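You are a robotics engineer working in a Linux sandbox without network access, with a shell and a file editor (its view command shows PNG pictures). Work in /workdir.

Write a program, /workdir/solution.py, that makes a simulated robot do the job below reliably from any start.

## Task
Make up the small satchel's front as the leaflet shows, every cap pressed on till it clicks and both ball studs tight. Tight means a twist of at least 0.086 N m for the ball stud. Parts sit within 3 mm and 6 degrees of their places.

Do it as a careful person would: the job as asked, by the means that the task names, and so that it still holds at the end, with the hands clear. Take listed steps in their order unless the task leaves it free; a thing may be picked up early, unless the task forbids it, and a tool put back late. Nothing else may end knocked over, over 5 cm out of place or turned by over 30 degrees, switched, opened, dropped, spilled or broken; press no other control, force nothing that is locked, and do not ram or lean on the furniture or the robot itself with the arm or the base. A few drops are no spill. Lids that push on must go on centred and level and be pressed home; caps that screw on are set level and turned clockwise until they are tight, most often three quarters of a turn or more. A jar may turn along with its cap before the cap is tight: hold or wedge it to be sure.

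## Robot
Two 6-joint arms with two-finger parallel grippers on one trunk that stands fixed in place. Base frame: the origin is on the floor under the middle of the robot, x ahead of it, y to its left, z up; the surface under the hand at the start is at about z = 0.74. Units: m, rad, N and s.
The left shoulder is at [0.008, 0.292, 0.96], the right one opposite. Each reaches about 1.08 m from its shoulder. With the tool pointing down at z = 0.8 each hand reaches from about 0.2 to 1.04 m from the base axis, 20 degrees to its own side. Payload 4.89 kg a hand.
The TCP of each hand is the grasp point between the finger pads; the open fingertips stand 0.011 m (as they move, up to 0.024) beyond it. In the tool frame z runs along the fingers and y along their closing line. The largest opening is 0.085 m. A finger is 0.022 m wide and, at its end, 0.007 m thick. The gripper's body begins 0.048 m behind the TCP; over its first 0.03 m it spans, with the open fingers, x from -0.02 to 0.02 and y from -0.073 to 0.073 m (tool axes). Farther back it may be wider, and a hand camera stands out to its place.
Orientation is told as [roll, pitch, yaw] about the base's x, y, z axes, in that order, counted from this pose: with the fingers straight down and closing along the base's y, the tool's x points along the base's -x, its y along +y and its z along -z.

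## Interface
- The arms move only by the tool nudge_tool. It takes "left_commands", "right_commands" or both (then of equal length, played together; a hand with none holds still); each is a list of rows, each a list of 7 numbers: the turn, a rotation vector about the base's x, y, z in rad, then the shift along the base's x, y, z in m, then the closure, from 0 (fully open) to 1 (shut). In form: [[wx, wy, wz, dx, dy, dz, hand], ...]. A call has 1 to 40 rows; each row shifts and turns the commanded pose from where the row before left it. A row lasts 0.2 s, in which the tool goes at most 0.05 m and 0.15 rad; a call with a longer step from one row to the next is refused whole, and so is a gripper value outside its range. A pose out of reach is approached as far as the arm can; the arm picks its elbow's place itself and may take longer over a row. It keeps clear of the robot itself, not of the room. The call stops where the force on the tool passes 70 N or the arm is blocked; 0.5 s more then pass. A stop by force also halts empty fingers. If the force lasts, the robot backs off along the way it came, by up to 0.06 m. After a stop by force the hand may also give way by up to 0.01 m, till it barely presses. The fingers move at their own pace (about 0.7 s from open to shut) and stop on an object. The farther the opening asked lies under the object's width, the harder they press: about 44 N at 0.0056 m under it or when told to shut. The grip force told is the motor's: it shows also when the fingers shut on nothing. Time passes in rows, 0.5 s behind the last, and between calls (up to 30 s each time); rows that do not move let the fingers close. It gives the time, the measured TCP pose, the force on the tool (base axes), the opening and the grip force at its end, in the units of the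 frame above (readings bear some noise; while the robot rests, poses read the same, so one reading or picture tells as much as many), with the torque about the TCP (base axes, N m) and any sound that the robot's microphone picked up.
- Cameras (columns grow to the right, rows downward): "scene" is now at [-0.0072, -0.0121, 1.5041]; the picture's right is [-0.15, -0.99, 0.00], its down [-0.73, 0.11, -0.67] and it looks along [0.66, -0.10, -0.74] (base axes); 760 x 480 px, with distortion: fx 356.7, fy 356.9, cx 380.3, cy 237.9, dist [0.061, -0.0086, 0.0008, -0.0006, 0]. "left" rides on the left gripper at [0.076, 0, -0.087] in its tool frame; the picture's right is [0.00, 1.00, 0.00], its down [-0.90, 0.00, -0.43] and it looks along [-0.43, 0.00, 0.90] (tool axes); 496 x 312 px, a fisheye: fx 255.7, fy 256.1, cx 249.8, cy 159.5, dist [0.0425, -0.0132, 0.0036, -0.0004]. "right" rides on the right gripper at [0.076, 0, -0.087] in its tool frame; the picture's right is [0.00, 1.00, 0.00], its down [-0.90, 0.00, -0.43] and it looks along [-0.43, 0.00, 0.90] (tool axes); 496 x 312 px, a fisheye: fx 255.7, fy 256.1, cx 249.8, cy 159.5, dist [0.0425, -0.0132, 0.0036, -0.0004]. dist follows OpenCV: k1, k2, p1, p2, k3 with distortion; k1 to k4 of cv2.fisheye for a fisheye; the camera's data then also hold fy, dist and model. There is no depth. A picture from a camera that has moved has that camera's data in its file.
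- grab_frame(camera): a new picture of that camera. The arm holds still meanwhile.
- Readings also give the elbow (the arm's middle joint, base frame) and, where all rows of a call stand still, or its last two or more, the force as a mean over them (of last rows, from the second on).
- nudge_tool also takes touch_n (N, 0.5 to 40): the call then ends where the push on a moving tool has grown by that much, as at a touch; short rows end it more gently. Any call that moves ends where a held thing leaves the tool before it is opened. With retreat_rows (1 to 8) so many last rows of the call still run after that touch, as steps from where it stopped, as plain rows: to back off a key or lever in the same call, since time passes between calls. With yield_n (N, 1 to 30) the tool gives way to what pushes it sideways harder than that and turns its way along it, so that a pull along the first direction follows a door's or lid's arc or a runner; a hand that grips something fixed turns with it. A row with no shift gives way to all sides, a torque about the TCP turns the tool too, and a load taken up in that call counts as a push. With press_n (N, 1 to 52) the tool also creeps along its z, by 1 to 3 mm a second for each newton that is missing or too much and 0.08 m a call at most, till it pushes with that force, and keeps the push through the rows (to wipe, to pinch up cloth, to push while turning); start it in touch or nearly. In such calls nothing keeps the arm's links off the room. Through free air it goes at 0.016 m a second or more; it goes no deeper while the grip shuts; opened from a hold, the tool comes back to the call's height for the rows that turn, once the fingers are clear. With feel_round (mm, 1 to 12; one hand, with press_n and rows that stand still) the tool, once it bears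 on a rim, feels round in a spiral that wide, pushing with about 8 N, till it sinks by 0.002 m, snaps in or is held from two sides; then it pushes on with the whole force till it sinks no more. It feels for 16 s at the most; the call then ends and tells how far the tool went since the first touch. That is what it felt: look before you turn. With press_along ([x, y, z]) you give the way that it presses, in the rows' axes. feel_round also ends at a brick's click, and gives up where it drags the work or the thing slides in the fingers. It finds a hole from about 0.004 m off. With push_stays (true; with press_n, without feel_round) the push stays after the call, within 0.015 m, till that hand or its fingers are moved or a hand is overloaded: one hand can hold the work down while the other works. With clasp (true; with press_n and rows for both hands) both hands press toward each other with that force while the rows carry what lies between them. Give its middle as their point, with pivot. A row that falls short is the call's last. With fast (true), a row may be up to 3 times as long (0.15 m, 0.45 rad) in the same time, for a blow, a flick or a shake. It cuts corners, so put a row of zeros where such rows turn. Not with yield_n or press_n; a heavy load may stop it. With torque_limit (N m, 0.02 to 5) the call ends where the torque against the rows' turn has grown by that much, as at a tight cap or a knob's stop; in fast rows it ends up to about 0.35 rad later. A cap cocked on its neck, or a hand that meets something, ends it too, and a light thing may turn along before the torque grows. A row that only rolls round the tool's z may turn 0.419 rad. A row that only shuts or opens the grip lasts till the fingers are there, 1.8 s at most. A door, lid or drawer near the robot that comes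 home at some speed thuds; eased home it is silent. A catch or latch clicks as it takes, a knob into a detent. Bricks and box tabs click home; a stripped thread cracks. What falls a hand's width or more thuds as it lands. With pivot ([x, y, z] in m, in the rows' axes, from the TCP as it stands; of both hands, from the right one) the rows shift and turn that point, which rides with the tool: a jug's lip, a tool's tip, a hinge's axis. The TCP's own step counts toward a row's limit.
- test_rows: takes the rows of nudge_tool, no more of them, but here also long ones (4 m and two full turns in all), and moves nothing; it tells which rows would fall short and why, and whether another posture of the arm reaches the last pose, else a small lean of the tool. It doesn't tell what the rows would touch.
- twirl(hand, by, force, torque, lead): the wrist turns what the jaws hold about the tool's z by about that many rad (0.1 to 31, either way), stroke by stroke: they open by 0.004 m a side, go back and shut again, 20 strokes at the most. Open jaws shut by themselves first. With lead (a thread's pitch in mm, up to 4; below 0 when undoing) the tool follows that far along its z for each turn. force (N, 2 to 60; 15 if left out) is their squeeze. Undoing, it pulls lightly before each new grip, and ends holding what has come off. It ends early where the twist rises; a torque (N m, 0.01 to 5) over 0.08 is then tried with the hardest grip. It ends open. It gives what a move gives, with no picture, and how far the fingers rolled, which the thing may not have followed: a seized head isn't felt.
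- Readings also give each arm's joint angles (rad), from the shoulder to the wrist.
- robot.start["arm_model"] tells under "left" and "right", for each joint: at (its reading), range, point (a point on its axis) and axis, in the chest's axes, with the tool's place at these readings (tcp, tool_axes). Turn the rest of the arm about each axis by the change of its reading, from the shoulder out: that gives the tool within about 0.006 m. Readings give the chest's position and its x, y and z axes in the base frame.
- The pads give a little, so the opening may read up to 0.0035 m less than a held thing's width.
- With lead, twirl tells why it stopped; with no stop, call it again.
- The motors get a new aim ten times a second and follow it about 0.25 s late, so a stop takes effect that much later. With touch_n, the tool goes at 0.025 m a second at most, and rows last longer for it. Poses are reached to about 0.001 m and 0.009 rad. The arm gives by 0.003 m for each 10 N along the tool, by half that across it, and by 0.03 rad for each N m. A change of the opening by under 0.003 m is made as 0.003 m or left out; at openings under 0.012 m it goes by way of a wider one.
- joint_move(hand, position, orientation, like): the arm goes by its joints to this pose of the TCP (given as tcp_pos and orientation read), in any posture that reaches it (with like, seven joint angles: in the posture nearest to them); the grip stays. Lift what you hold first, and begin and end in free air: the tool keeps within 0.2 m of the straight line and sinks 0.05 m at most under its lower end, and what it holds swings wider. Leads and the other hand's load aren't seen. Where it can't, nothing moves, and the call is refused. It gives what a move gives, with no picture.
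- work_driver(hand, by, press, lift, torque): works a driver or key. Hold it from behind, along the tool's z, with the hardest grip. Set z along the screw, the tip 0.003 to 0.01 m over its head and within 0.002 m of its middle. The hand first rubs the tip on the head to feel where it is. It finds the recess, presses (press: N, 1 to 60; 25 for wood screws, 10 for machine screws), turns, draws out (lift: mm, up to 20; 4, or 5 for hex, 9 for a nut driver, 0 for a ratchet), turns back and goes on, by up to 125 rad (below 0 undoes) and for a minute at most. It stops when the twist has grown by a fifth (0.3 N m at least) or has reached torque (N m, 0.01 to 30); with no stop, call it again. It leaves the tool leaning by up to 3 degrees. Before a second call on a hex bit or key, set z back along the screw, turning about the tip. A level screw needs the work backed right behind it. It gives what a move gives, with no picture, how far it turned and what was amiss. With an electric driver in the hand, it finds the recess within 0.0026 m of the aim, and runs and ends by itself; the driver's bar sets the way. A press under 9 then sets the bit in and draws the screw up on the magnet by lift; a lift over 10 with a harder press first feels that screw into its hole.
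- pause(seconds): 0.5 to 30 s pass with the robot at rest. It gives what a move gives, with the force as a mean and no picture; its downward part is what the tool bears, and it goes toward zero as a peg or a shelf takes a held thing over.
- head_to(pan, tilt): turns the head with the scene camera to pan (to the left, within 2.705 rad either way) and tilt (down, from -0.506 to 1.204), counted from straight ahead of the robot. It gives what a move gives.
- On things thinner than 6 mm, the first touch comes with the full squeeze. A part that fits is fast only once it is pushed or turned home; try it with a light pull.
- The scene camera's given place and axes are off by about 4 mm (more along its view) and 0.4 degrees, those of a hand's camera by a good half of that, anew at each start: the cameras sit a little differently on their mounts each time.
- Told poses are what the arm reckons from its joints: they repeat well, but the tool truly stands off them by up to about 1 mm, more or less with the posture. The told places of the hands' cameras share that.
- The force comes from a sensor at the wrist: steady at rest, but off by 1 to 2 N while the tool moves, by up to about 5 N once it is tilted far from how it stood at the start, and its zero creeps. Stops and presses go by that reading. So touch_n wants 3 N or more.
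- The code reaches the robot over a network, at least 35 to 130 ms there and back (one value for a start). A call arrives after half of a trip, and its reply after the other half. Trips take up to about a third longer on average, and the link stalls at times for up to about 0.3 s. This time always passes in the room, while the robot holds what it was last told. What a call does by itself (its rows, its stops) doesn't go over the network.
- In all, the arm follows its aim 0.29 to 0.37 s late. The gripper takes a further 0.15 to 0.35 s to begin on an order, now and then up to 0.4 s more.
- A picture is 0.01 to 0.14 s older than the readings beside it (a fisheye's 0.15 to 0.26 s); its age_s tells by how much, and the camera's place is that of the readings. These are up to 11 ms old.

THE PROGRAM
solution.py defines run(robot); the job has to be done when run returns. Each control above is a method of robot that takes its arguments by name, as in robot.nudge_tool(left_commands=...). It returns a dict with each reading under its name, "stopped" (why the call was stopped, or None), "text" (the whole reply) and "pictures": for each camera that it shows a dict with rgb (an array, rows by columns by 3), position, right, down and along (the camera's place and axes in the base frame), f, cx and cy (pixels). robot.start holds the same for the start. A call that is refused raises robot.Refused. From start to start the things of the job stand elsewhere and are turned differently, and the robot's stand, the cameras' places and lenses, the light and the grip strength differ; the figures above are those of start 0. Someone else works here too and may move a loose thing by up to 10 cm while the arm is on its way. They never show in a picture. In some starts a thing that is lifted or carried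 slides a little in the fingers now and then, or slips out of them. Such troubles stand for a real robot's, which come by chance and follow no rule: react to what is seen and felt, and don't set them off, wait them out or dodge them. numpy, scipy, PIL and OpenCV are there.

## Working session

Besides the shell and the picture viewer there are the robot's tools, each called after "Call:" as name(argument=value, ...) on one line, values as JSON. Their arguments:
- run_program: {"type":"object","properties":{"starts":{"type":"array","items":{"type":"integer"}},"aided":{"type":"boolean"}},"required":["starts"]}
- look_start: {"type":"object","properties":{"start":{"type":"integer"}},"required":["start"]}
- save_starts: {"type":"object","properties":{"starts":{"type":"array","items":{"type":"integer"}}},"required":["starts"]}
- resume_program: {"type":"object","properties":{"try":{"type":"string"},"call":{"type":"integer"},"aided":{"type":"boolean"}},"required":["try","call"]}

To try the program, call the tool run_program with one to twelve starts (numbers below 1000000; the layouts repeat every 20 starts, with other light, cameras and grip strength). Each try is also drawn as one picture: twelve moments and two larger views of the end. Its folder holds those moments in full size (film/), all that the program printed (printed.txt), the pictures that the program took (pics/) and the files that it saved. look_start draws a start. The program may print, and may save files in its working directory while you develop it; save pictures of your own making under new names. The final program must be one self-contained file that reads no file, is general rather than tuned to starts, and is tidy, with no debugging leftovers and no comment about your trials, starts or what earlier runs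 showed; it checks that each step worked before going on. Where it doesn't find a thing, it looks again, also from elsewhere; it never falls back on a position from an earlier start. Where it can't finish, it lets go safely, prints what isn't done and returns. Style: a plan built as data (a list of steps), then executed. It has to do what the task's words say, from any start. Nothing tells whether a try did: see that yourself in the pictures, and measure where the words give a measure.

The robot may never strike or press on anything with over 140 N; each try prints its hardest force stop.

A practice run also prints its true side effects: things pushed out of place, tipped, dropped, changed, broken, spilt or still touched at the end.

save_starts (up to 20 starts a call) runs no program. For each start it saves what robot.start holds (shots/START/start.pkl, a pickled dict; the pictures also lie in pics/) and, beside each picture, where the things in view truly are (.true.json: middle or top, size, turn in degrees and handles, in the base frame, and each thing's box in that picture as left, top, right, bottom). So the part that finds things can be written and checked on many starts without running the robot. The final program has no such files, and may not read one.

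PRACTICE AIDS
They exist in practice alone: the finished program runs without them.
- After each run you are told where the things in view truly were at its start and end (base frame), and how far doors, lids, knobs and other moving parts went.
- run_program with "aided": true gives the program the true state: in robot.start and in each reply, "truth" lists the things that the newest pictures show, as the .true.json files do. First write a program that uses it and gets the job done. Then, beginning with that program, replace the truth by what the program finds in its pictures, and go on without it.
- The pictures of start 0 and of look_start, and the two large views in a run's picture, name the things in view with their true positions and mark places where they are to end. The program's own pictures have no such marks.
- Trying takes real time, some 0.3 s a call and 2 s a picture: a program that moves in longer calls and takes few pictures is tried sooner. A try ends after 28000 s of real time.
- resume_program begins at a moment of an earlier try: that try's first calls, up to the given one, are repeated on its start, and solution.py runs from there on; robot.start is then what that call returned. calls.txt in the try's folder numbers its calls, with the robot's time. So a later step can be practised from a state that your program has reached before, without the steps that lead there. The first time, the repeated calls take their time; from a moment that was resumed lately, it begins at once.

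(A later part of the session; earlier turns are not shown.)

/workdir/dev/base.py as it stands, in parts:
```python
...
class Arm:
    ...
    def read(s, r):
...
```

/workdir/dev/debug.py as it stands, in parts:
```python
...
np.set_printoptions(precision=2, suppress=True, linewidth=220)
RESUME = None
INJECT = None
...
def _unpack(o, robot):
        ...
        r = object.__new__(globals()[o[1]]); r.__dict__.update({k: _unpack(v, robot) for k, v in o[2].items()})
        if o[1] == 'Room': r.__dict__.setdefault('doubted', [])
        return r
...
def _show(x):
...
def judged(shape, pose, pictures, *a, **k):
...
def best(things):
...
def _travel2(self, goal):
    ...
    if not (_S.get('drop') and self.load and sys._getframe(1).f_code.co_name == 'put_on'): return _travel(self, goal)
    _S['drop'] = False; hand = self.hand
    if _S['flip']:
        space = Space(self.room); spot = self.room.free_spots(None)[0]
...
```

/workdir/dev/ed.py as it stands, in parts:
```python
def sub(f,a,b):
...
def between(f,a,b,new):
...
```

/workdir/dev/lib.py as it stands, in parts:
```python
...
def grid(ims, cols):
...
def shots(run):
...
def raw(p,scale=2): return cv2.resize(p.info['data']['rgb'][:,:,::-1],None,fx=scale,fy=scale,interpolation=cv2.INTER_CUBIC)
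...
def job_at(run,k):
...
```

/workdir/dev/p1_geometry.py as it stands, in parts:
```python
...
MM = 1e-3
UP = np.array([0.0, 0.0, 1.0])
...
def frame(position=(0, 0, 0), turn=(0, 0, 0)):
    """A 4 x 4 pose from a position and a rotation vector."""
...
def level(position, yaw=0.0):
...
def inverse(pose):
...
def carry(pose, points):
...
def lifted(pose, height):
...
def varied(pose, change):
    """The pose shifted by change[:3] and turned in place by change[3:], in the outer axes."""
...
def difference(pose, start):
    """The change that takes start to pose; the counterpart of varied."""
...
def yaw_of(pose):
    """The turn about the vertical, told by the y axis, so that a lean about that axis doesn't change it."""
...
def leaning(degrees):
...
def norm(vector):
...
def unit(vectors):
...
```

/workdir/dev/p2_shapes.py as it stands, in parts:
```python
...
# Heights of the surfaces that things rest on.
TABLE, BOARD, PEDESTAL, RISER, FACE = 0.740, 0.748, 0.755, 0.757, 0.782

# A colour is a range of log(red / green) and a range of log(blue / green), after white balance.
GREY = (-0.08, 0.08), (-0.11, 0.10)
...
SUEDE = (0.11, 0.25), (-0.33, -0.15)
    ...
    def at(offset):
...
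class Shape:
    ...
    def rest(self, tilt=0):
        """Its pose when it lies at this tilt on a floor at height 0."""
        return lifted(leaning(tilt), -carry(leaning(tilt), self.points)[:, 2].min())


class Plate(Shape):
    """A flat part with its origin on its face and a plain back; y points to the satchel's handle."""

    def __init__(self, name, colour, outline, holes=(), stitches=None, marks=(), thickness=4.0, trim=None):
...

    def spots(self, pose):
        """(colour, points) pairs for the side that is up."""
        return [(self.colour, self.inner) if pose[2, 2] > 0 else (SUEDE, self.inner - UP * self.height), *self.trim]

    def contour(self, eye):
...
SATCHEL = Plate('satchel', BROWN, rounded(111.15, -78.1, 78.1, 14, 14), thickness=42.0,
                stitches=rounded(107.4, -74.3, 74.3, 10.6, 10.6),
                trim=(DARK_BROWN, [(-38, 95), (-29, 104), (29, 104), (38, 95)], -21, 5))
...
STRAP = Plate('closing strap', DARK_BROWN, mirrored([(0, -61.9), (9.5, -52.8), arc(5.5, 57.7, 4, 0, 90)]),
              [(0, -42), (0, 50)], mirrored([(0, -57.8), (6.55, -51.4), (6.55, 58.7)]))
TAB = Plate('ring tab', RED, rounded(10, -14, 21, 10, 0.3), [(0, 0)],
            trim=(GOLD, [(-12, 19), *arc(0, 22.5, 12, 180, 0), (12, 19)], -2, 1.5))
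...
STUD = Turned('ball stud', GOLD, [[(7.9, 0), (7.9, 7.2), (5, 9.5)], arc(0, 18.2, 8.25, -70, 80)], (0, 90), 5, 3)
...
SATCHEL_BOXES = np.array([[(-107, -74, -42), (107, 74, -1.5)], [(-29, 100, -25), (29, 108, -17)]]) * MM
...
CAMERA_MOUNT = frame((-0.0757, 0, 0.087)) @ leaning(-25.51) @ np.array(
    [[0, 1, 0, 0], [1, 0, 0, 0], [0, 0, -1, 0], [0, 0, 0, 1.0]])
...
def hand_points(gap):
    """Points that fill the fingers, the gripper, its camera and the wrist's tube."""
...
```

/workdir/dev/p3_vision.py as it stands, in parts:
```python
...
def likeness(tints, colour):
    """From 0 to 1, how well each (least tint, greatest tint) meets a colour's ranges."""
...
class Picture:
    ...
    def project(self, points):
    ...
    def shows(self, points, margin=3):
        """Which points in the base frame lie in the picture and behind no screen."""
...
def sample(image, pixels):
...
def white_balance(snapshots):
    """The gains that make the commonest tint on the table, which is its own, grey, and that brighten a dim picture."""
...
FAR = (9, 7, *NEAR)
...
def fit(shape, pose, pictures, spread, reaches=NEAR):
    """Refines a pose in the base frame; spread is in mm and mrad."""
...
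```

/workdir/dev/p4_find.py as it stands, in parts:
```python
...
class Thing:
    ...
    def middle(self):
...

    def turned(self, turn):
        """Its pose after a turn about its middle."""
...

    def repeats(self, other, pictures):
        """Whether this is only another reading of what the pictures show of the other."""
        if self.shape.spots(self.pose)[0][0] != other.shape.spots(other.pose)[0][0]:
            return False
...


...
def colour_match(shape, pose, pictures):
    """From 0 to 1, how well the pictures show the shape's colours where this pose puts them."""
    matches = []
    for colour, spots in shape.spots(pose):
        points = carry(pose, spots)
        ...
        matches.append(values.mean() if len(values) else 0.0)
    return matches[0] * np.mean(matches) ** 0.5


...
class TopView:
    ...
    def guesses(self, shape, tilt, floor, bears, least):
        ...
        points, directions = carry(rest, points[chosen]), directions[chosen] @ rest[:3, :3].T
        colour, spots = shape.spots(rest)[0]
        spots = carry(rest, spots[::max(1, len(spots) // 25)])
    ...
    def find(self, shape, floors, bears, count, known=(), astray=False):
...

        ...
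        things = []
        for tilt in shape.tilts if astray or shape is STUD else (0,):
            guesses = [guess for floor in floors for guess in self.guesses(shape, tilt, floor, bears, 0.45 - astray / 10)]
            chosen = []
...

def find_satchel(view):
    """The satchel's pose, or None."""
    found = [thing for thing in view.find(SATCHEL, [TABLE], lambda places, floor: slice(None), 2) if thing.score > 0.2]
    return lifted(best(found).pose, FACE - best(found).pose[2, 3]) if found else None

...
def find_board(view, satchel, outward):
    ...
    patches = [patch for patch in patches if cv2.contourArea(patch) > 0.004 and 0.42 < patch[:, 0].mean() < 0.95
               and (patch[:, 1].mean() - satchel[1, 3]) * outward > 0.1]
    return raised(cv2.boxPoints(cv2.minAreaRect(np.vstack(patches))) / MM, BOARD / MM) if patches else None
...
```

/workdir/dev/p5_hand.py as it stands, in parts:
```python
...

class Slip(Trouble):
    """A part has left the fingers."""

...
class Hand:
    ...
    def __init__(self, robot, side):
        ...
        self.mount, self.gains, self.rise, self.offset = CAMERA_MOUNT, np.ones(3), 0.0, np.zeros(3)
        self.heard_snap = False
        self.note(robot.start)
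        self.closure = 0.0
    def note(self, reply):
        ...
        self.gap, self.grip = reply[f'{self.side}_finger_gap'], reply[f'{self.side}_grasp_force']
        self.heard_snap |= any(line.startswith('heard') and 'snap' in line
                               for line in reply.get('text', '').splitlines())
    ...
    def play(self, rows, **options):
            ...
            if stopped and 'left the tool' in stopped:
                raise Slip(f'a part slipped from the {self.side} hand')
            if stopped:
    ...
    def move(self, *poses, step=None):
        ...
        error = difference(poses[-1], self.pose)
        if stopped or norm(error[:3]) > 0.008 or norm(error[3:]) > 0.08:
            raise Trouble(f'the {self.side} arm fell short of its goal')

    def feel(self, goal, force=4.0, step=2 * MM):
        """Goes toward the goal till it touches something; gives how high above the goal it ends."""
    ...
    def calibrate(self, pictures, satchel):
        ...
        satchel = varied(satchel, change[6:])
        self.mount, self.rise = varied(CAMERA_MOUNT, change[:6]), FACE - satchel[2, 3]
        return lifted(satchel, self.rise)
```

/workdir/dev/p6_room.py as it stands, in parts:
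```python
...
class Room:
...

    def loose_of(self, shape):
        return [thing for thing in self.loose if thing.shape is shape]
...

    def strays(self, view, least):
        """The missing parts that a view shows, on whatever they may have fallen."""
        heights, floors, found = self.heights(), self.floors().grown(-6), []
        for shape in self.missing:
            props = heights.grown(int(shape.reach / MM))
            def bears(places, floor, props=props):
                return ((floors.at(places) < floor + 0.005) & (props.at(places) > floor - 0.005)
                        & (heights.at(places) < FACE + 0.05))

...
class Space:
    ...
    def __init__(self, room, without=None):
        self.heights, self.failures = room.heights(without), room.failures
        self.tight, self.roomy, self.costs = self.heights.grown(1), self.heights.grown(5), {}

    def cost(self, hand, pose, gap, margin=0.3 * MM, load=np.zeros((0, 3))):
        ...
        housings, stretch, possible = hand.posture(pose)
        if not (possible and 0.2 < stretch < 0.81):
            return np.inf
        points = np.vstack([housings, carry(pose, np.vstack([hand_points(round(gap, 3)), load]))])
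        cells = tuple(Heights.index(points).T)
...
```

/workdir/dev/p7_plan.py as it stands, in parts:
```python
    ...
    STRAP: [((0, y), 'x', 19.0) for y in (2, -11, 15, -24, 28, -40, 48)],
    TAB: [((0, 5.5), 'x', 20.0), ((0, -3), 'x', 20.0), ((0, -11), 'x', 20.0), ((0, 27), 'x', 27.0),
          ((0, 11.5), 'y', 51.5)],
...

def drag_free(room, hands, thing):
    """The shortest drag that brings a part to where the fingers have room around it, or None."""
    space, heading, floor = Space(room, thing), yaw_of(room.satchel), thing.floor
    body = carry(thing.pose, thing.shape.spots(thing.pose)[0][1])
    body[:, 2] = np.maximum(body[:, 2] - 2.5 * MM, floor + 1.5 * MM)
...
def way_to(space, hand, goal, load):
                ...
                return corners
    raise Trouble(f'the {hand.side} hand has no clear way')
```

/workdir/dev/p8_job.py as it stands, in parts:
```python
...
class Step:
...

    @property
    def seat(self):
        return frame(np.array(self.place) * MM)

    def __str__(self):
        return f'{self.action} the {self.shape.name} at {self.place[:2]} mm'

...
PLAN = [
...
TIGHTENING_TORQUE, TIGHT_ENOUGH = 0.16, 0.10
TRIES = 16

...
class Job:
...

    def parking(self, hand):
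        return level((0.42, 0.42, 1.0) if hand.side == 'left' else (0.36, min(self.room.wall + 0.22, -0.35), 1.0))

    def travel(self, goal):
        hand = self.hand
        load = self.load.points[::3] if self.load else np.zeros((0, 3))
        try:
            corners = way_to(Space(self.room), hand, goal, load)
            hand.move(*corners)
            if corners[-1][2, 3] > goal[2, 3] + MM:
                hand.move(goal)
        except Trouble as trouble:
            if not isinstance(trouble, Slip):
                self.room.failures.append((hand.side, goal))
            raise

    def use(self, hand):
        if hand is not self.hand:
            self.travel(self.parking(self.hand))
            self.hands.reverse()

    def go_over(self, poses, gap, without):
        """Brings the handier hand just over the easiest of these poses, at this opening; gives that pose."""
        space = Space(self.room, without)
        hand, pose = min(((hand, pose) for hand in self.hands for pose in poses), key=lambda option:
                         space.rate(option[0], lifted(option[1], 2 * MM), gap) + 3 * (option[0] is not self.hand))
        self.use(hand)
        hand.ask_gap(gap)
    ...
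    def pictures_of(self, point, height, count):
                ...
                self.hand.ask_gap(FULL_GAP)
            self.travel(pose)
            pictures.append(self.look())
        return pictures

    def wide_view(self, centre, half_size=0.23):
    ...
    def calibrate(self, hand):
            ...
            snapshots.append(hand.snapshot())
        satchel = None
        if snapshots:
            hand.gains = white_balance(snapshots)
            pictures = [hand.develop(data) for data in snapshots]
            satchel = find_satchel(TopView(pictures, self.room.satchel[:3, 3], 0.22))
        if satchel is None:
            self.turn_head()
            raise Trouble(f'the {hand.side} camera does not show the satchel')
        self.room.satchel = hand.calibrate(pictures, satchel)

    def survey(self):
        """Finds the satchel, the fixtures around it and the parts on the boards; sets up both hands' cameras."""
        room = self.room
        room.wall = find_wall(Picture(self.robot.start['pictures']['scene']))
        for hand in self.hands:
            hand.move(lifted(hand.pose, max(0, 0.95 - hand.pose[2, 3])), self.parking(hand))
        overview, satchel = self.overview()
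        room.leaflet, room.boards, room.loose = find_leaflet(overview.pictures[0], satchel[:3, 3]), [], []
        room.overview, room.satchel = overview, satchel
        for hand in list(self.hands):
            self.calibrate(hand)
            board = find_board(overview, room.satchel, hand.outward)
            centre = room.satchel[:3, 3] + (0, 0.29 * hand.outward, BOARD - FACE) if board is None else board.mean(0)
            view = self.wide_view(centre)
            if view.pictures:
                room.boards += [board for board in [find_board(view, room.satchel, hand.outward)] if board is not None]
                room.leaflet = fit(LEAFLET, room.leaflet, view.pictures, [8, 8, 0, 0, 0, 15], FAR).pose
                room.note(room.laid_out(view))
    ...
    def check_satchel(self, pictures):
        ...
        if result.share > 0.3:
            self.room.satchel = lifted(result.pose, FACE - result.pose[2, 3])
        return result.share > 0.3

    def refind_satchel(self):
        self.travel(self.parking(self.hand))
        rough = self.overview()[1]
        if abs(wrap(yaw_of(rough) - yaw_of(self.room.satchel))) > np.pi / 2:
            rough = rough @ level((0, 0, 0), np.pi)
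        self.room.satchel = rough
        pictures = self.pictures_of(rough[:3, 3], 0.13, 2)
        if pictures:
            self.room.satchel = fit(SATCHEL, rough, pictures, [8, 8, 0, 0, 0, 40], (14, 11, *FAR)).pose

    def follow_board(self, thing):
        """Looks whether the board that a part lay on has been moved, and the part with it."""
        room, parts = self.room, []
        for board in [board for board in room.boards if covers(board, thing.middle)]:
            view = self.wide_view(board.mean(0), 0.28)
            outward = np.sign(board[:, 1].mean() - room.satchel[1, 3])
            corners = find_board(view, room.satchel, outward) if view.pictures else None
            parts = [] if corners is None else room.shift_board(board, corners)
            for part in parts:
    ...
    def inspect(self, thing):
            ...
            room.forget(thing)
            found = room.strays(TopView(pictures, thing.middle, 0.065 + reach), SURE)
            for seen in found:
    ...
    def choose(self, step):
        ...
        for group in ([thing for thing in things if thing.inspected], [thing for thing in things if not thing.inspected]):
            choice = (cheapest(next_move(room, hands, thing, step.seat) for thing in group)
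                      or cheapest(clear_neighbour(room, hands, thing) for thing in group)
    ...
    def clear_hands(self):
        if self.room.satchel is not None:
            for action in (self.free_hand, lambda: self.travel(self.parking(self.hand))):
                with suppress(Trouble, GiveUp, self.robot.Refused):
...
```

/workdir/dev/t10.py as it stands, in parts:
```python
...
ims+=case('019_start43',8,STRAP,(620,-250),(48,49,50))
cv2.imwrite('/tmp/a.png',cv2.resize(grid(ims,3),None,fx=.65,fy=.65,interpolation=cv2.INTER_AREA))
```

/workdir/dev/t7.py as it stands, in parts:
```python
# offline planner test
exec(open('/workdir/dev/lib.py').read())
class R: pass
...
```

```bash
cd /workdir; grep -n -E "======|@@@@|strays|ring tab|inspect|search|!!" runs/027_start131/log.txt | sed -n '1,400p' | awk '/====== 1[01]/{f=1} f' | cut -c1-170 | head -60
```

```text
341:[ 362 1007.7 p128]  ====== 10 lay the ring tab at (-89.2, 48.1) mm cpu 509 real 1881
342:[ 362 1007.7 p128]  =choose Move left ring tab(837.8 149.9 761.0 y-87.9 t0.0) s0.74 c2.0 hand(843.3 150.1 780.4 y2.1 t0.0) -> (788.7 -1.2 809.4 y0.6 t0.0) final cpu 5
343:[ 362 1007.7 p128]  pick Move left ring tab(837.8 149.9 761.0 y-87.9 t0.0) s0.74 c2.0 hand(843.3 150.1 780.4 y2.1 t0.0) -> (788.7 -1.2 809.4 y0.6 t0.0) final
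344:[ 365 1023.6 p129]   judged in spotted ring tab(837.4 150.1 761.6 y-87.8 t0.0) s0.80 col 1.00 d [-0.45  0.18  0.59  0.   -0.    2.66]
347:[ 369 1030.5 p129]  put_on lay the ring tab at (-89.2, 48.1) mm (-89.2 48.1 8.0 y0.0 t0.0)
348:[ 370 1034.0 p129]   @@@@ DROPPED ring tab 8 (788.1 -1.3 839.4 y1.1 t0.5)
349:[ 370 1034.0 p129]  !! put_on Slip injected
351:[ 372 1036.7 p129]  search ring tab [788.1   -1.26 839.44]
352:[ 378 1044.7 p132]   =strays cpu 518
353:          ring tab(886.6 141.2 748.0 y-177.6 t180.0) s0.26
354:          ring tab(712.0 -11.4 782.2 y0.6 t180.0) s0.25
355:          ring tab(844.4 128.2 748.0 y-87.2 t180.0) s0.22
356:            true ring tab [843. 307. 759.]
357:            true ring tab [729.  51. 752.]
358:[ 378 1044.7 p132]   inspect ring tab(886.6 141.2 748.0 y-177.6 t180.0) s0.26
359:[ 384 1060.1 p135]    =strays cpu 525
360:            true ring tab [843. 307. 759.]
361:            true ring tab [729.  51. 752.]
362:[ 384 1060.1 p135]   inspect ring tab(712.0 -11.4 782.2 y0.6 t180.0) s0.25
363:[ 390 1075.0 p138]    =strays cpu 532
364:            true ring tab [843. 307. 759.]
365:            true ring tab [729.  51. 752.]
366:[ 390 1075.0 p138]   inspect ring tab(844.4 128.2 748.0 y-87.2 t180.0) s0.22
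367:[ 396 1089.2 p141]    =strays cpu 538
368:            true ring tab [843. 307. 759.]
369:            true ring tab [729.  51. 752.]
370:[ 402 1104.7 p144]   =strays cpu 545
371:          ring tab(854.4 129.7 748.0 y92.3 t180.0) s0.23
372:            true ring tab [843. 307. 759.]
373:            true ring tab [729.  51. 752.]
374:[ 402 1104.7 p144]   inspect ring tab(854.4 129.7 748.0 y92.3 t180.0) s0.23
375:[ 408 1118.5 p147]    =strays cpu 549
376:            true ring tab [843. 307. 759.]
377:            true ring tab [729.  51. 752.]
378:[ 414 1130.3 p150]   =strays cpu 555
379:          ring tab(710.3 -69.6 786.0 y0.4 t180.0) s0.23
380:          ring tab(708.7 -13.4 786.0 y0.6 t180.0) s0.18
381:            true ring tab [843. 307. 759.]
382:            true ring tab [729.  51. 752.]
383:[ 414 1130.3 p150]   inspect ring tab(710.3 -69.6 786.0 y0.4 t180.0) s0.23
384:[ 420 1143.1 p153]    =strays cpu 560
385:            true ring tab [843. 307. 759.]
386:            true ring tab [729.  51. 752.]
387:[ 420 1143.1 p153]   inspect ring tab(708.7 -13.4 786.0 y0.6 t180.0) s0.18
388:[ 426 1154.2 p156]    =strays cpu 565
389:            true ring tab [843. 307. 759.]
390:            true ring tab [729.  51. 752.]
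391:[ 433 1172.5 p159]   =strays cpu 574
392:          ring tab(711.7 -10.3 783.2 y1.4 t180.0) s0.36
393:          ring tab(713.4 -171.5 786.0 y-179.2 t180.0) s0.23
394:            true ring tab [843. 307. 759.]
395:            true ring tab [729.  51. 752.]
396:[ 433 1172.5 p159]   inspect ring tab(711.7 -10.3 783.2 y1.4 t180.0) s0.36
397:[ 439 1188.8 p162]    =strays cpu 578
398:            true ring tab [843. 307. 759.]
399:            true ring tab [729.  51. 752.]
400:[ 439 1188.8 p162]   inspect ring tab(713.4 -171.5 786.0 y-179.2 t180.0) s0.23
401:[ 445 1199.5 p165]    =strays cpu 584
402:            true ring tab [843. 307. 759.]
403:            true ring tab [729.  51. 752.]
```

```bash
cd /workdir; export OMP_NUM_THREADS=1 OPENBLAS_NUM_THREADS=1; grep -n -A12 "t89" runs/027_start131/log.txt | cut -c1-150 | head -40; cat > dev/t23.py <<'EOF'
exec(open('/workdir/dev/lib.py').read())
S=shots('027_start131')
c=np.array([0.729,0.051,0.752]); ims=[]
for n,p in S.items():
    if n>129 and p.shows(c,25) and norm(p.pose[:3,3]-c)<0.32:
        u,v=p.project(c); im=cv2.getRectSubPix(raw(p,3),(240,200),(float(u*3),float(v*3)))
        cv2.putText(im,str(n),(3,15),0,0.5,(0,255,255),1); ims.append(im)
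print(len(ims)); cv2.imwrite('/tmp/a.png',grid(ims[:24],6))
EOF
python3 dev/t23.py
```

```text
405:          ring tab(740.2 48.7 751.1 y73.4 t89.4) s0.53
406-            true ring tab [843. 307. 759.]
407-            true ring tab [729.  51. 752.]
408:[ 452 1217.1 p168]   inspect ring tab(740.2 48.7 751.1 y73.4 t89.4) s0.53
409-[ 458 1232.3 p171]    =strays cpu 599
410-            true ring tab [843. 307. 759.]
411-            true ring tab [729.  51. 752.]
412-[ 465 1251.0 p174]   =strays cpu 607
413-          ring tab(833.3 -398.9 771.5 y10.0 t165.9) s0.44
414-            true ring tab [843. 307. 759.]
415-            true ring tab [729.  51. 752.]
416-[ 465 1251.0 p174]   inspect ring tab(833.3 -398.9 771.5 y10.0 t165.9) s0.44
417-[ 471 1266.5 p177]    =strays cpu 615
418-            true ring tab [843. 307. 759.]
419-            true ring tab [729.  51. 752.]
420-[ 478 1286.5 p180]   =strays cpu 627
--
637:          ring tab(740.3 49.3 751.1 y73.4 t89.0) s0.53
638-            true ring tab [796.  -3. 788.]
639-            true ring tab [729.  51. 752.]
640:[ 787 2055.8 p324]   inspect ring tab(740.3 49.3 751.1 y73.4 t89.0) s0.53
641-[ 793 2073.6 p327]    =strays cpu 983
642-            true ring tab [796.  -3. 788.]
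643-            true ring tab [729.  51. 752.]
644-[ 800 2095.2 p330]   =strays cpu 989
645-          ring tab(733.5 -454.7 744.5 y-160.4 t180.0) s0.19
646-            true ring tab [796.  -3. 788.]
647-            true ring tab [729.  51. 752.]
648-[ 800 2095.2 p330]   inspect ring tab(733.5 -454.7 744.5 y-160.4 t180.0) s0.19
649-[ 804 2108.3 p332]    =strays cpu 994
650-            true ring tab [796.  -3. 788.]
651-            true ring tab [729.  51. 752.]
652-[ 810 2123.6 p335]   =strays cpu 1002
76
```

View /tmp/a.png

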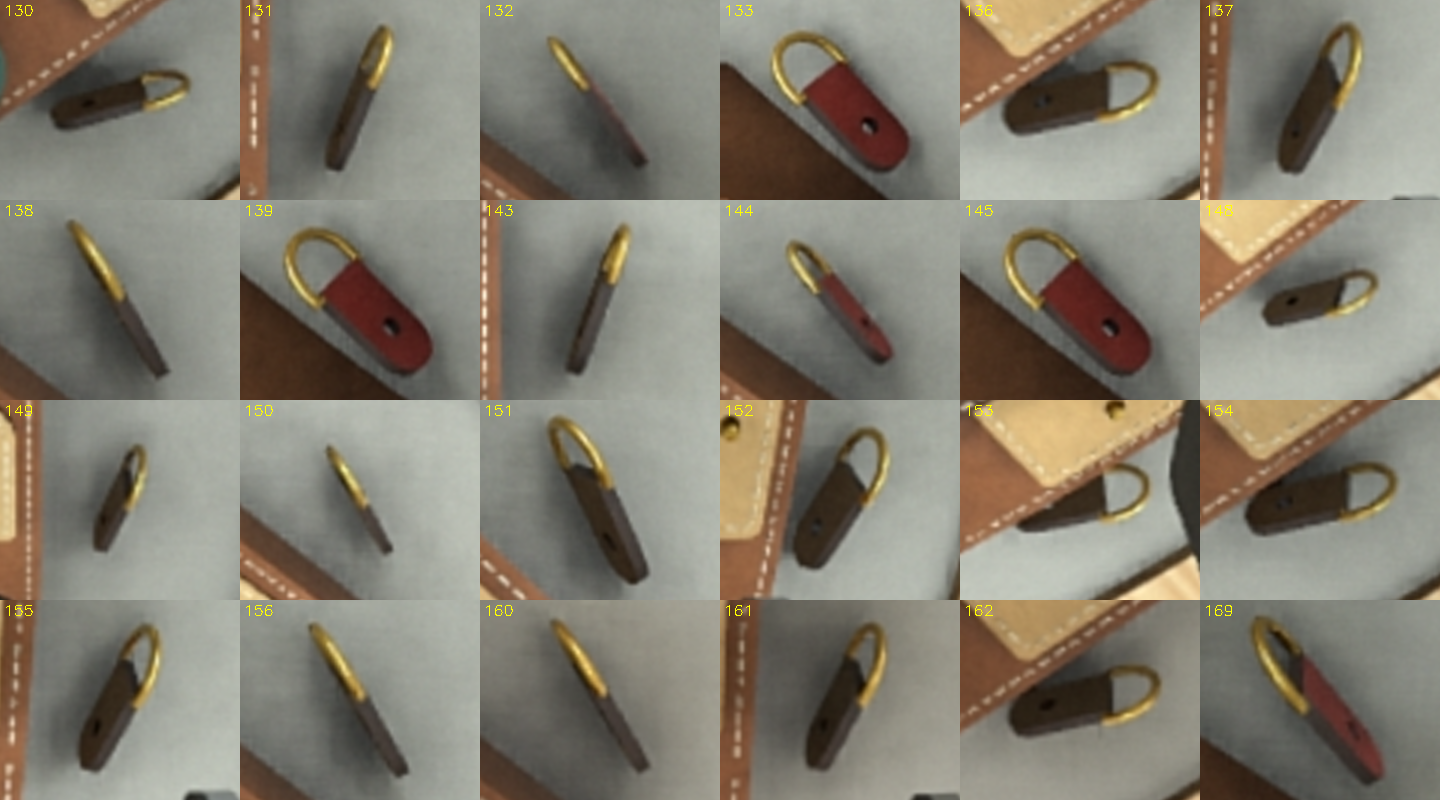

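```bash
cd /workdir; export OMP_NUM_THREADS=1 OPENBLAS_NUM_THREADS=1; cat dev/ed.py; cat > /tmp/k.py <<'EOF'
exec(open('/workdir/dev/lib.py').read())
j=job_at('027_start125',10); h=[h for h in j.hands if h.side=='left'][0]
pose=frame((0.3936,-0.0951,0.8437),Rotation.from_euler('xyz',[0.01,1.107,-1.904]).as_rotvec())
hs=h.posture(pose)[0]; pts=np.vstack([hs,carry(pose,hand_points(0.085))])
park=np.array([0.36,-0.358,1.0]); d=pts-park; d[:,2]=np.minimum(d[:,2],0)
print(np.sort(np.linalg.norm(d,axis=1))[:10])
EOF
python3 /tmp/k.py; cat dev/t14.py | head -60
```

```text
def sub(f,a,b):
    import glob
    f=glob.glob('/workdir/dev/%s*.py'%f)[0]; s=open(f).read(); assert s.count(a)==1,(f,a,s.count(a)); open(f,'w').write(s.replace(a,b))
def between(f,a,b,new):
    import glob
    f=glob.glob('/workdir/dev/%s*.py'%f)[0]; s=open(f).read(); i=s.index(a); j=s.index(b,i) if b else len(s); open(f,'w').write(s[:i]+new+s[j:])
[0.02 0.04 0.05 0.06 0.06 0.07 0.07 0.08 0.08 0.08]
exec(open('/workdir/dev/t11.py').read().split("if __name__=='__main__':\n    ims")[0])
def restand(j,run):
    j0=job_at(run,[int(f[-6:-4]) for f in sorted(glob.glob('runs/%s/job*.pkl'%run))][0]); j0.room.note_stands(); j.room.stands=j0.room.stands
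if __name__=='__main__':
  for run,calls,k in CASES:
    j=case(run,calls); restand(j,run); t0=time.time()
    j.room.loose=[t for t in j.room.loose if t.inspected or t.shape is not PLAN[k].shape]
    print(run[-3:],calls,' | '.join(play(j,PLAN[k])),'%.0fs'%(time.time()-t0))
  j=make(20); j.room.note_stands(); sp=j.room.free_spots(None)[0]
  for shape,k in ((RIVET_CAP,2),(EYE_CAP,6),(STRAP,8),(TAB,10),(BADGE,4)):
    for tilt in shape.tilts[1:]:
        j=make(20); j.room.note_stands(); j.room.loose=[t for t in j.room.loose if t.shape is not shape]+[Thing(shape,level(sp,1.0)@shape.rest(tilt),1,True)]; t0=time.time()
        print(shape.name,tilt,' | '.join(play(j,PLAN[k])),'%.0fs'%(time.time()-t0))
```

```bash
cd /workdir; export OMP_NUM_THREADS=1 OPENBLAS_NUM_THREADS=1; cat > /tmp/e.py <<'EOF'
exec(open('/workdir/dev/ed.py').read())
# --- spots by eye
sub('p2','''    def spots(self, pose):
        """(colour, points) pairs for the side that is up."""
        return [(self.colour, self.inner) if pose[2, 2] > 0 else (SUEDE, self.inner - UP * self.height), *self.trim]
''','''    def spots(self, eye):
        """(colour, points) pairs for the side that is turned to eye (in the part's frame)."""
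        return [(self.colour, self.inner) if eye[2] > 0 else (SUEDE, self.inner - UP * self.height), *self.trim]
''')
sub('p2','''    def spots(self, pose):
        return [(self.colour, self.inner)]''','''    def spots(self, eye):
        return [(self.colour, self.inner)]''')
sub('p2','''        return lifted(leaning(tilt), -carry(leaning(tilt), self.points)[:, 2].min())
''','''        return lifted(leaning(tilt), -carry(leaning(tilt), self.points)[:, 2].min())

    def upper_spots(self, pose):
        """The colour of the side that is up in this pose, and points on it."""
        return self.spots(pose[2, :3])[0]
''')
sub('p4','''        if self.shape.spots(self.pose)[0][0] != other.shape.spots(other.pose)[0][0]:''',
'''        if self.shape.upper_spots(self.pose)[0] != other.shape.upper_spots(other.pose)[0]:''')
sub('p4','colour, spots = shape.spots(rest)[0]','colour, spots = shape.upper_spots(rest)')
sub('p7','thing.shape.spots(thing.pose)[0][1]','thing.shape.upper_spots(thing.pose)[1]')
between('p4','''    matches = []
    for colour, spots in shape.spots(pose):''','''    return matches[0]''','''    values = [[] for _ in shape.spots(UP)]
    for picture in pictures:
        for found, (colour, spots) in zip(values, shape.spots(carry(inverse(pose), picture.pose[:3, 3]))):
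            points = carry(pose, spots)
            found.extend(likeness(sample(picture.tint, picture.project(points)[None])[0], colour)[picture.shows(points)])
    matches = [np.mean(found or [0.0]) for found in values]
''')
# --- A
sub('p4','''def find_satchel(view):
    """The satchel's pose, or None."""
    found = [thing for thing in view.find(SATCHEL, [TABLE], lambda places, floor: slice(None), 2) if thing.score > 0.2]
''','''def find_satchel(view, least=0.2):
    """The satchel's pose, or None."""
    found = [thing for thing in view.find(SATCHEL, [TABLE], lambda places, floor: slice(None), 2) if thing.score > least]
''')
sub('p5','''        self.mount, self.rise = varied(CAMERA_MOUNT, change[:6]), FACE - satchel[2, 3]
        return lifted(satchel, self.rise)''','''        self.mount, self.rise = varied(CAMERA_MOUNT, change[:6]), self.rise + FACE - satchel[2, 3]
        return on_table(satchel)''')
sub('p4','''def find_satchel(view''','''def on_table(satchel):
    """The satchel's pose at the height that it has on the table."""
    return lifted(satchel, FACE - satchel[2, 3])


def find_satchel(view''')
sub('p4','return lifted(best(found).pose, FACE - best(found).pose[2, 3]) if found else None','return on_table(best(found).pose) if found else None')
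sub('p8','self.room.satchel = lifted(result.pose, FACE - result.pose[2, 3])','self.room.satchel = on_table(result.pose)')
between('p8','''        satchel = None
        if snapshots:''','''    def survey(self)''','''        if snapshots:
            hand.gains = white_balance(snapshots)
            pictures = [hand.develop(data) for data in snapshots]
            rough = find_satchel(TopView(pictures, self.room.satchel[:3, 3], 0.24), FAINT)
            if rough is not None:
                satchel = Thing(SATCHEL, hand.calibrate(pictures, rough))
                satchel = level_reading(satchel, [hand.develop(data) for data in snapshots])
                if satchel.score > SURE:
                    self.room.satchel = on_table(satchel.pose)
                    return
        self.turn_head()
        raise Trouble(f'the {hand.side} camera does not show the satchel')

    def view_board(self, centre, outward, half_size=0.23):
        """A view of the board that is taken to lie about this place, and its corners or None."""
        for _ in range(2):
            view = self.wide_view(centre, half_size)
            board = find_board(view, self.room.satchel, outward) if view.pictures else None
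            if board is None or norm(board.mean(0) - centre) < half_size - 0.18:
                break
            centre = board.mean(0)
        return view, board

''')
# --- B
sub('p4','and (patch[:, 1].mean() - satchel[1, 3]) * outward > 0.1]','and 0.1 < (patch[:, 1].mean() - satchel[1, 3]) * outward < 0.5]')
sub('p8','''            view = self.wide_view(centre)
            if view.pictures:
                room.boards += [board for board in [find_board(view, room.satchel, hand.outward)] if board is not None]
''','''            view, board = self.view_board(centre, hand.outward)
            room.boards += [] if board is None else [board]
            if view.pictures:
''')
sub('p8','''            view = self.wide_view(board.mean(0), 0.28)
            outward = np.sign(board[:, 1].mean() - room.satchel[1, 3])
            corners = find_board(view, room.satchel, outward) if view.pictures else None
''','''            view, corners = self.view_board(board.mean(0), np.sign(board[:, 1].mean() - room.satchel[1, 3]), 0.28)
''')
# --- C
sub('p6','''                        & (heights.at(places) < FACE + 0.05))''','''                        & (heights.at(places) < FACE + 0.05) & (places[:, 0] > TABLE_FRONT))''')
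sub('p2','''TABLE, BOARD, PEDESTAL, RISER, FACE = 0.740, 0.748, 0.755, 0.757, 0.782
''','''TABLE, BOARD, PEDESTAL, RISER, FACE = 0.740, 0.748, 0.755, 0.757, 0.782
TABLE_FRONT = 0.33  # nothing lies nearer to the robot
''')
sub('p5','''class Slip(Trouble):
    """A part has left the fingers."""''','''class Blocked(Trouble):
    """An arm doesn't get to where it is to go."""''')
sub('p5',"raise Slip(f'a part slipped","raise Trouble(f'a part slipped")
sub('p5',"raise Trouble(f'the {self.side} arm fell short","raise Blocked(f'the {self.side} arm fell short")
sub('p7',"raise Trouble(f'the {hand.side} hand has no clear way')","raise Blocked(f'the {hand.side} hand has no clear way')")
between('p8','''    def parking(self, hand):''','''    def go_over''','''    def travel(self, goal):
        """Takes the hand at work to a pose; an empty hand whose arm is stuck goes to its parking place instead."""
        hand, start = self.hand, self.hand.pose
        load = self.load.points[::3] if self.load else np.zeros((0, 3))
        try:
            corners = way_to(Space(self.room), hand, goal, load)
            hand.move(*corners)
            if corners[-1][2, 3] > goal[2, 3] + MM:
                hand.move(goal)
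        except Blocked:
            self.room.failures.append((hand.side, goal))
            if hand.out_of_reach and not self.load and norm(difference(hand.pose, start)[:3]) < 0.03:
                hand.unwind(self.room.parking(hand.outward))
            raise

    def park(self):
        self.travel(self.room.parking(self.hand.outward))

    def use(self, hand):
        if hand is not self.hand:
            self.park()
            self.hands.reverse()

''')
sub('p8','self.parking(hand))','room.parking(hand.outward))')
sub('p8','for action in (self.free_hand, lambda: self.travel(self.parking(self.hand))):','for action in (self.free_hand, self.park):')
sub('p5','''        self.heard_snap |= any(''','''        self.out_of_reach = 'out of reach' in reply.get('text', '')
        self.heard_snap |= any(''')
sub('p5','''    def feel(self, goal''','''    def unwind(self, pose):
        """Goes by the joints to a pose with the fingers straight down, in the posture that the arm began with."""
        self.note(self.robot.joint_move(hand=self.side, position=pose[:3, 3].tolist(), orientation=[0.0, 0.0, 0.0],
                                        like=list(self.robot.start[f'{self.side}_joint angles'])))

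    def feel(self, goal''')
sub('p6','''    def loose_of(self, shape):''','''    def parking(self, outward):
        """Where the hand of that side waits while the other one works."""
        return level((0.42, 0.42, 1.0) if outward > 0 else (0.36, min(self.wall + 0.22, -0.35), 1.0))

    def loose_of(self, shape):''')
sub('p6','''        self.heights, self.failures = room.heights(without), room.failures
''','''        self.heights, self.failures = room.heights(without), room.failures
        self.parked = {outward: room.parking(outward)[:3, 3] for outward in (1, -1)}
''')
sub('p6','''        if not (possible and 0.2 < stretch < 0.81):
            return np.inf
''','''        apart = np.minimum(housings - self.parked[-hand.outward], (np.inf, np.inf, 0))
        if not (possible and 0.2 < stretch < 0.81 and np.linalg.norm(apart, axis=1).min() > 0.1):
            return np.inf
''')
sub('p8','''            self.travel(pose)
            pictures.append(self.look())
        return pictures
''','''            with suppress(Blocked):
                self.travel(pose)
                pictures.append(self.check_load() if self.load else self.look())
        return pictures
''')
# --- D
sub('p7',"((0, 27), 'x', 27.0)","((0, 21.5), 'x', 27.0)")
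sub('p8','TRIES = 16','TRIES = 24')
# --- G
between('p8','''    def refind_satchel(self):''','''    def follow_board''','''    def refind_satchel(self):
        """Seeks the satchel around its last place, and then from the head."""
        room = self.room
        view = self.wide_view(room.satchel[:3, 3], 0.28)
        rough = find_satchel(view, FAIR) if view.pictures else None
        if rough is None:
            self.park()
            rough = self.overview()[1]
        room.satchel = min((rough, rough @ level((0, 0, 0), np.pi)), key=lambda pose: norm(pose - room.satchel))
        pictures = self.pictures_of(rough[:3, 3], 0.11, 2)
        if pictures:
            room.satchel = fit(SATCHEL, room.satchel, pictures, [8, 8, 0, 0, 0, 40], (14, 11, *FAR)).pose

''')
# --- F
sub('p6','''    def strays(self, view, least):
        """The missing parts that a view shows, on whatever they may have fallen."""
        heights, floors, found = self.heights(), self.floors().grown(-6), []
''','''    def strays(self, view, least, expected=()):
        """The missing parts that a view shows, on whatever they may have fallen or as they are expected to lie."""
        heights, floors = self.heights(), self.floors().grown(-6)
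        found = [judged(thing.shape, thing.pose, view.pictures, [5, 5, 5, 100, 100, 100], FAR)
                 for thing in expected if thing.on_edge]
''')
sub('p8','0.065 + reach), SURE)','0.065 + reach), SURE, [thing])')
sub('p4','''    def turned(self, turn):''','''    @property
    def on_edge(self):
        """Whether it is a plate that stands on its edge."""
        return isinstance(self.shape, Plate) and abs(self.pose[2, 2]) < 0.35

    def turned(self, turn):''')
sub('p7','''def drag_free(room''','''def topple(room, hands, thing):
    """The drag that lays a part that stands on its edge on its back, or else on its face, or None."""
    points = thing.points
    top = points[points[:, 2] > points[:, 2].max() - 4 * MM]
    ways = [side * 0.025 * unit(thing.pose[:3, 2] * (1, 1, 0)) for side in (-1, 1)]
    return best_drag(Space(room, thing), hands, thing, np.r_[top[:, :2].mean(0), top[:, 2].max()], ways, yaw_of(thing.pose))


def drag_free(room''')
sub('p8','''            choice = (cheapest(next_move(''','''            choice = (cheapest(topple(room, hands, thing) for thing in group if thing.on_edge)
                      or cheapest(next_move(''')
EOF
python3 /tmp/e.py; sed -i 's/^RESUME = None/RESUME = None\nclass Slip(Trouble): pass/' dev/debug.py; grep -n "parking\|Slip" dev/p*_*.py; cat dev/t11.py | head -70; cat dev/t22.py
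```

```text
dev/p6_room.py:54:    def parking(self, outward):
dev/p6_room.py:192:        self.parked = {outward: room.parking(outward)[:3, 3] for outward in (1, -1)}
dev/p8_job.py:65:        """Takes the hand at work to a pose; an empty hand whose arm is stuck goes to its parking place instead."""
dev/p8_job.py:76:                hand.unwind(self.room.parking(hand.outward))
dev/p8_job.py:80:        self.travel(self.room.parking(self.hand.outward))
dev/p8_job.py:175:            hand.move(lifted(hand.pose, max(0, 0.95 - hand.pose[2, 3])), room.parking(hand.outward))
exec(open('/workdir/dev/t7.py').read().split("if __name__")[0])
def case(run,calls):
    f=glob.glob('/workdir/runs/%s*/'%run)[0]; j=_load(f+'choose%04d.pkl'%calls); j.room.overview=_load(f+'overview.pkl'); j.room.failures=[]
    return j
def draw(j,thing,extra=(),half=70,k=3,label=''):
    H=j.room.heights(thing); c=Heights.index(thing.middle); a=H.cells[c[0]-half:c[0]+half,c[1]-half:c[1]+half]
    im=cv2.applyColorMap(np.clip((a-0.735)/0.075*255,0,255).astype(np.uint8),cv2.COLORMAP_TURBO); im=cv2.resize(im,None,fx=k,fy=k,interpolation=cv2.INTER_NEAREST)
    def px(p): return ((((p[...,:2]-Heights.CORNER)/MM-c+half+.5)*k)[...,::-1]).astype(np.int32)
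    for b in thing.shape.blocks: cv2.polylines(im,[cv2.convexHull(px(carry(thing.pose,b)))],True,(255,255,255),1)
    for pts in extra: cv2.polylines(im,[cv2.convexHull(px(pts))],True,(0,0,0),1)
    im=im[::-1,::-1].copy(); cv2.putText(im,label,(3,14),0,0.5,(255,255,255),1); return im
CASES=[('021_start101',65,4),('021_start101',134,5),('021_start102',119,18),('021_start103',69,10),('021_start105',150,6),('021_start107',68,10),('021_start108',150,3),('021_start109',68,4),('021_start109',85,4)]
if __name__=='__main__':
    ims=[]
    for run,calls,k in CASES:
        j=case(run,calls); t=[t for t in j.room.loose_of(PLAN[k].shape) if t.inspected][0]
        ims.append(draw(j,t,label='%s/%d %s t%.0f'%(run[-3:],calls,t.shape.name,np.degrees(tilt_of(t.pose))),half=60))
    cv2.imwrite('pics/cases.png',grid(ims,3))
exec(open('/workdir/dev/lib.py').read())
class R: pass
CASTS=dict(none=(1,1,1),orange=(1.33,0.98,0.85),blue=(0.78,0.98,1.4),green=(0.85,1.15,0.85),dark=(0.5,0.5,0.5),bright=(1.35,1.35,1.35))
def alter(d,c):
    d=dict(d); im=d['rgb'].astype(np.float32)
    if c=='blur': im=cv2.GaussianBlur(im,(0,0),1.0)
    elif c=='noise': im=im+np.random.default_rng(0).normal(0,6,im.shape)
    else: im=im*CASTS[c]
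    d['rgb']=np.clip(im,0,255).astype(np.uint8); return d
def offline(f,c):
    D=pickle.load(open(f+'/survey.pkl','rb')); T=D['truth']; T=T['things'] if isinstance(T,dict) else T
    r=R(); r.start=pickle.load(open('shots/%d/start.pkl'%(int(f[-2:])%20),'rb')); job=Job(r); room=job.room
    sc=alter(D['scene'],c); r.grab_frame=lambda camera: dict(pictures=dict(scene=sc)); r.head_to=lambda **k:None
    v=TopView([Picture(sc,white_balance([sc]))],(0.7,0),(0.42,0.72),3*MM)
    print(f[-2:],'%-6s'%c,'scene',['%.2f'%t.score for t in sorted(v.find(SATCHEL,[TABLE],lambda p,f:slice(None),2),key=lambda t:-t.score)[:2]],end=' ')
    room.wall=find_wall(Picture(r.start['pictures']['scene']))
    room.overview,room.satchel=job.overview(); room.leaflet=find_leaflet(room.overview.pictures[0],room.satchel[:3,3])
    for h in job.hands:
        h.gap=0.085; vs=[alter(v['data'],c) for v in D['views'][h.side+'_satchel']]; h.gains=white_balance(vs); P=[h.develop(v) for v in vs]
        room.satchel=h.calibrate(P,find_satchel(TopView(P,room.satchel[:3,3],0.22)))
        P=[h.develop(alter(v['data'],c)) for v in D['views'][h.side+'_board']]
        for p in P: p.screens+=[(room.satchel,b) for b in SATCHEL_BOXES]
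        view=TopView(P,P[0].hand[:3,3]+(0.01,0,0),0.23); b=find_board(view,room.satchel,h.outward); room.boards+=[b] if b is not None else []
        room.note(room.laid_out(view))
    print('boards',[np.round(np.linalg.norm(np.diff(b,axis=0),axis=1)[:2]*1e3).astype(int).tolist() for b in room.boards],'miss',{k.name:v for k,v in room.missing.items()},end=' ')
    for s in PART_COUNTS:
        if room.loose_of(s): print(s.name[:4],'%.2f/%.0f'%(min(t.score for t in room.loose_of(s)),max(min([norm(t.middle-x['centre']) for x in T if x['name']==s.name]+[.099]) for t in room.loose_of(s))*1e3),end=' ')
    print()
for f in sys.argv[2:]:
    for c in sys.argv[1].split(','):
        try: offline(f,c)
        except Exception as e: print('FAIL',type(e).__name__,e)
```

```bash
cd /workdir; export OMP_NUM_THREADS=1 OPENBLAS_NUM_THREADS=1; cat > /tmp/e.py <<'EOF'
exec(open('/workdir/dev/ed.py').read())
sub('p5',"""        self.out_of_reach = 'out of reach' in reply.get('text', '')
""","")
sub('p5',"        self.heard_snap = False\n","        self.heard_snap, self.shortfalls = False, 0\n")
between('p5','''        if stopped or norm(error[:3]) > 0.008''','''    def unwind''','''        short = norm(error[:3]) > 0.008 or norm(error[3:]) > 0.08
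        self.shortfalls = self.shortfalls + 1 if short and not stopped else 0
        if stopped or short:
            raise Blocked(f'the {self.side} arm fell short of its goal')

''')
sub('p5','''        self.note(self.robot.joint_move(''','''        self.shortfalls = 0
        self.note(self.robot.joint_move(''')
sub('p8','hand, start = self.hand, self.hand.pose\n        load','hand = self.hand\n        load')
sub('p8','if hand.out_of_reach and not self.load and norm(difference(hand.pose, start)[:3]) < 0.03:','if hand.shortfalls >= 3 and not self.load:')
EOF
python3 /tmp/e.py; sed -i "s/        if o\[1\] == 'Room'/        if o[1] == 'Hand': r.__dict__.setdefault('shortfalls', 0)\n&/" dev/debug.py
cat > dev/t24.py <<'EOF'
exec(open('/workdir/dev/lib.py').read())
# F: on-edge tab
S=shots('027_start131'); j=job_at('027_start131',10); room=j.room
P=[S[n] for n in (169,170,171)]
for p in P: p.screens+=[(room.satchel,b) for b in SATCHEL_BOXES]
room.loose=[t for t in room.loose if not (t.shape is TAB and t.middle[1]<0.2)]
Pw=[S[n] for n in (166,167,168)]
for p in Pw: p.screens+=[(room.satchel,b) for b in SATCHEL_BOXES]
f=room.strays(TopView(Pw,Pw[1].hand[:3,3],0.23),FAINT); print([_show(t) for t in f])
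Pw=[S[n] for n in (130,131,132)]
for p in Pw: p.screens+=[(room.satchel,b) for b in SATCHEL_BOXES]
print('first wide',[_show(t) for t in room.strays(TopView(Pw,Pw[1].hand[:3,3],0.23),FAINT)])
g=room.strays(TopView(P,f[0].middle,0.1),SURE,[f[0]]); print([_show(t) for t in g])
g[0].inspected=True; room.note(g); print(_show(j.choose(PLAN[10])))
EOF
python3 dev/t24.py
cat > dev/t25.py <<'EOF'
exec(open('/workdir/dev/lib.py').read())
class R: pass
for run in sys.argv[1:]:
    S=shots(run); j=job_at(run,0); out=[]
    for side in ('left','right'):
        first=[p for p in S.values() if p.info['side']==side][:3]
        h=[h for h in j.hands if h.side==side][0]; h.mount,h.rise,h.gap=CAMERA_MOUNT,0.0,0.085
        snaps=[p.info['data'] for p in first]; h.gains=white_balance(snaps); P=[h.develop(d) for d in snaps]
        view=TopView(P,j.room.satchel[:3,3],0.24); sc=sorted(t.score for t in view.find(SATCHEL,[TABLE],lambda p,f:slice(None),2))
        rough=find_satchel(view,FAINT); s=h.calibrate(P,rough); Q=[h.develop(d) for d in snaps]
        t=level_reading(Thing(SATCHEL,s),Q); o=judged(SATCHEL,t.turned(UP*np.pi),Q,[3,3,2.5,0,0,80])
        out.append('%s rough %.2f fine %.2f other %.2f d %s'%(side,sc[-1],t.score,o.score,(difference(on_table(t.pose),j.room.satchel)*1e3)[[0,1,5]]))
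    print(run,' | '.join(out),flush=True)
EOF
python3 dev/t25.py $(ls runs | grep ^027)
```

```text
['ring tab(740.2 48.7 751.1 y73.4 t89.4) s0.53', 'ring tab(878.7 322.6 751.7 y179.1 t180.0) s0.19']
first wide ['ring tab(886.6 141.2 748.0 y-177.6 t180.0) s0.26', 'ring tab(781.4 -199.0 796.7 y-161.4 t180.0) s0.24', 'ring tab(844.4 128.2 748.0 y-87.2 t180.0) s0.22', 'ring tab(712.6 -13.7 788.8 y0.8 t180.0) s0.19']
['ring tab(740.5 48.9 751.0 y73.0 t90.1) s0.45']
Drag right ring tab(740.5 48.9 751.0 y73.0 t90.1) s0.45 c0.1 hand(718.4 55.1 791.3 y-17.0 t0.0) way [ 7.29 23.91 -0.  ]
027_start124 left rough 0.50 fine 0.79 other 0.56 d [0.93 0.55 1.53] | right rough 0.76 fine 0.77 other 0.55 d [-0.05  0.59  1.9 ]
027_start125 left rough 0.53 fine 0.74 other 0.53 d [-0.37 -0.81 -1.54] | right rough 0.55 fine 0.72 other 0.51 d [-0.08  0.29 -2.72]
027_start126 left rough 0.76 fine 0.78 other 0.55 d [-1.78 -0.48  0.97] | right rough 0.44 fine 0.57 other 0.40 d [-0.03  0.17 -1.  ]
027_start128 left rough 0.57 fine 0.72 other 0.52 d [-1.39 -0.81 -3.53] | right rough 0.64 fine 0.79 other 0.56 d [-1.09 -0.13 -6.12]
027_start129 left rough 0.44 fine 0.71 other 0.51 d [-1.01 -0.78  1.2 ] | right rough 0.71 fine 0.75 other 0.53 d [ 0.57 -0.01 -3.04]
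027_start130 left rough 0.47 fine 0.69 other 0.49 d [ 0.35 -0.92 -0.44] | right rough 0.43 fine 0.73 other 0.51 d [ 0.04  0.37 -2.06]
027_start131 left rough 0.50 fine 0.78 other 0.55 d [-0.08 -1.7   0.52] | right rough 0.54 fine 0.76 other 0.54 d [ 0.35 -0.09 -1.39]
027_start133 left rough 0.68 fine 0.74 other 0.52 d [ 0.96 -1.17  1.48] | right rough 0.42 fine 0.68 other 0.48 d [ 0.67  0.42 -0.17]
027_start134 left rough 0.55 fine 0.70 other 0.50 d [ 0.89  0.56 -4.1 ] | right rough 0.62 fine 0.75 other 0.53 d [ 0.02 -0.16 -4.65]
027_start135 left rough 0.81 fine 0.82 other 0.58 d [-0.6   1.94  4.16] | right rough 0.43 fine 0.61 other 0.44 d [-0.04  0.42 -0.18]
027_start156 left rough 0.43 fine 0.63 other 0.44 d [ 0.76 -0.08  2.61] | right rough 0.45 fine 0.76 other 0.54 d [ 0.28 -0.09 -0.9 ]
027_start157 left rough 0.47 fine 0.69 other 0.49 d [ 0.25 -0.35  2.16] | right rough 0.57 fine 0.70 other 0.50 d [-0.05  0.45  2.43]
```

```bash
cd /workdir; export OMP_NUM_THREADS=1 OPENBLAS_NUM_THREADS=1; cat > /tmp/e.py <<'EOF'
exec(open('/workdir/dev/ed.py').read())
sub('p4','''        for tilt in shape.tilts if astray or shape is STUD else (0,):
''','''        edges = (90, -90) if shape in (TAB, STRAP) else ()
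        for tilt in shape.tilts + edges if astray or shape is STUD else (0,):
''')
EOF
python3 /tmp/e.py; cat > dev/t24.py <<'EOF'
exec(open('/workdir/dev/lib.py').read())
S=shots('027_start131'); j=job_at('027_start131',10); room=j.room
room.loose=[t for t in room.loose if not (t.shape is TAB and t.middle[1]<0.2)]
for n,c,h in ((130,None,0.23),(142,None,0.23),(148,None,0.23),(157,None,0.23),(166,None,0.23),(169,(0.729,0.051),0.1)):
    P=[S[n+i] for i in range(3)]
    for p in P: p.screens+=[(room.satchel,b) for b in SATCHEL_BOXES]
    t0=time.time(); print(n,P[1].hand[:2,3],[_show(t) for t in room.strays(TopView(P,c or P[1].hand[:3,3],h),FAINT)][:3],'%.0fs'%(time.time()-t0),flush=True)
EOF
python3 dev/t24.py
```

```text
130 [ 0.78 -0.  ] ['ring tab(886.6 141.2 748.0 y-177.6 t180.0) s0.26', 'ring tab(781.4 -199.0 796.7 y-161.4 t180.0) s0.24', 'ring tab(844.4 128.2 748.0 y-87.2 t180.0) s0.22'] 11s
142 [0.81 0.01] [] 11s
148 [0.63 0.01] ['ring tab(710.3 -69.6 786.0 y0.3 t180.0) s0.23'] 11s
157 [ 0.85 -0.21] ['ring tab(712.4 -13.2 786.0 y0.6 t180.0) s0.36', 'ring tab(712.6 -172.1 782.2 y-179.2 t180.0) s0.24'] 10s
166 [0.85 0.23] ['ring tab(740.2 48.7 751.1 y73.4 t89.4) s0.53', 'ring tab(878.7 322.6 751.7 y179.1 t180.0) s0.19'] 13s
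169 [0.73 0.05] [] 7s
```

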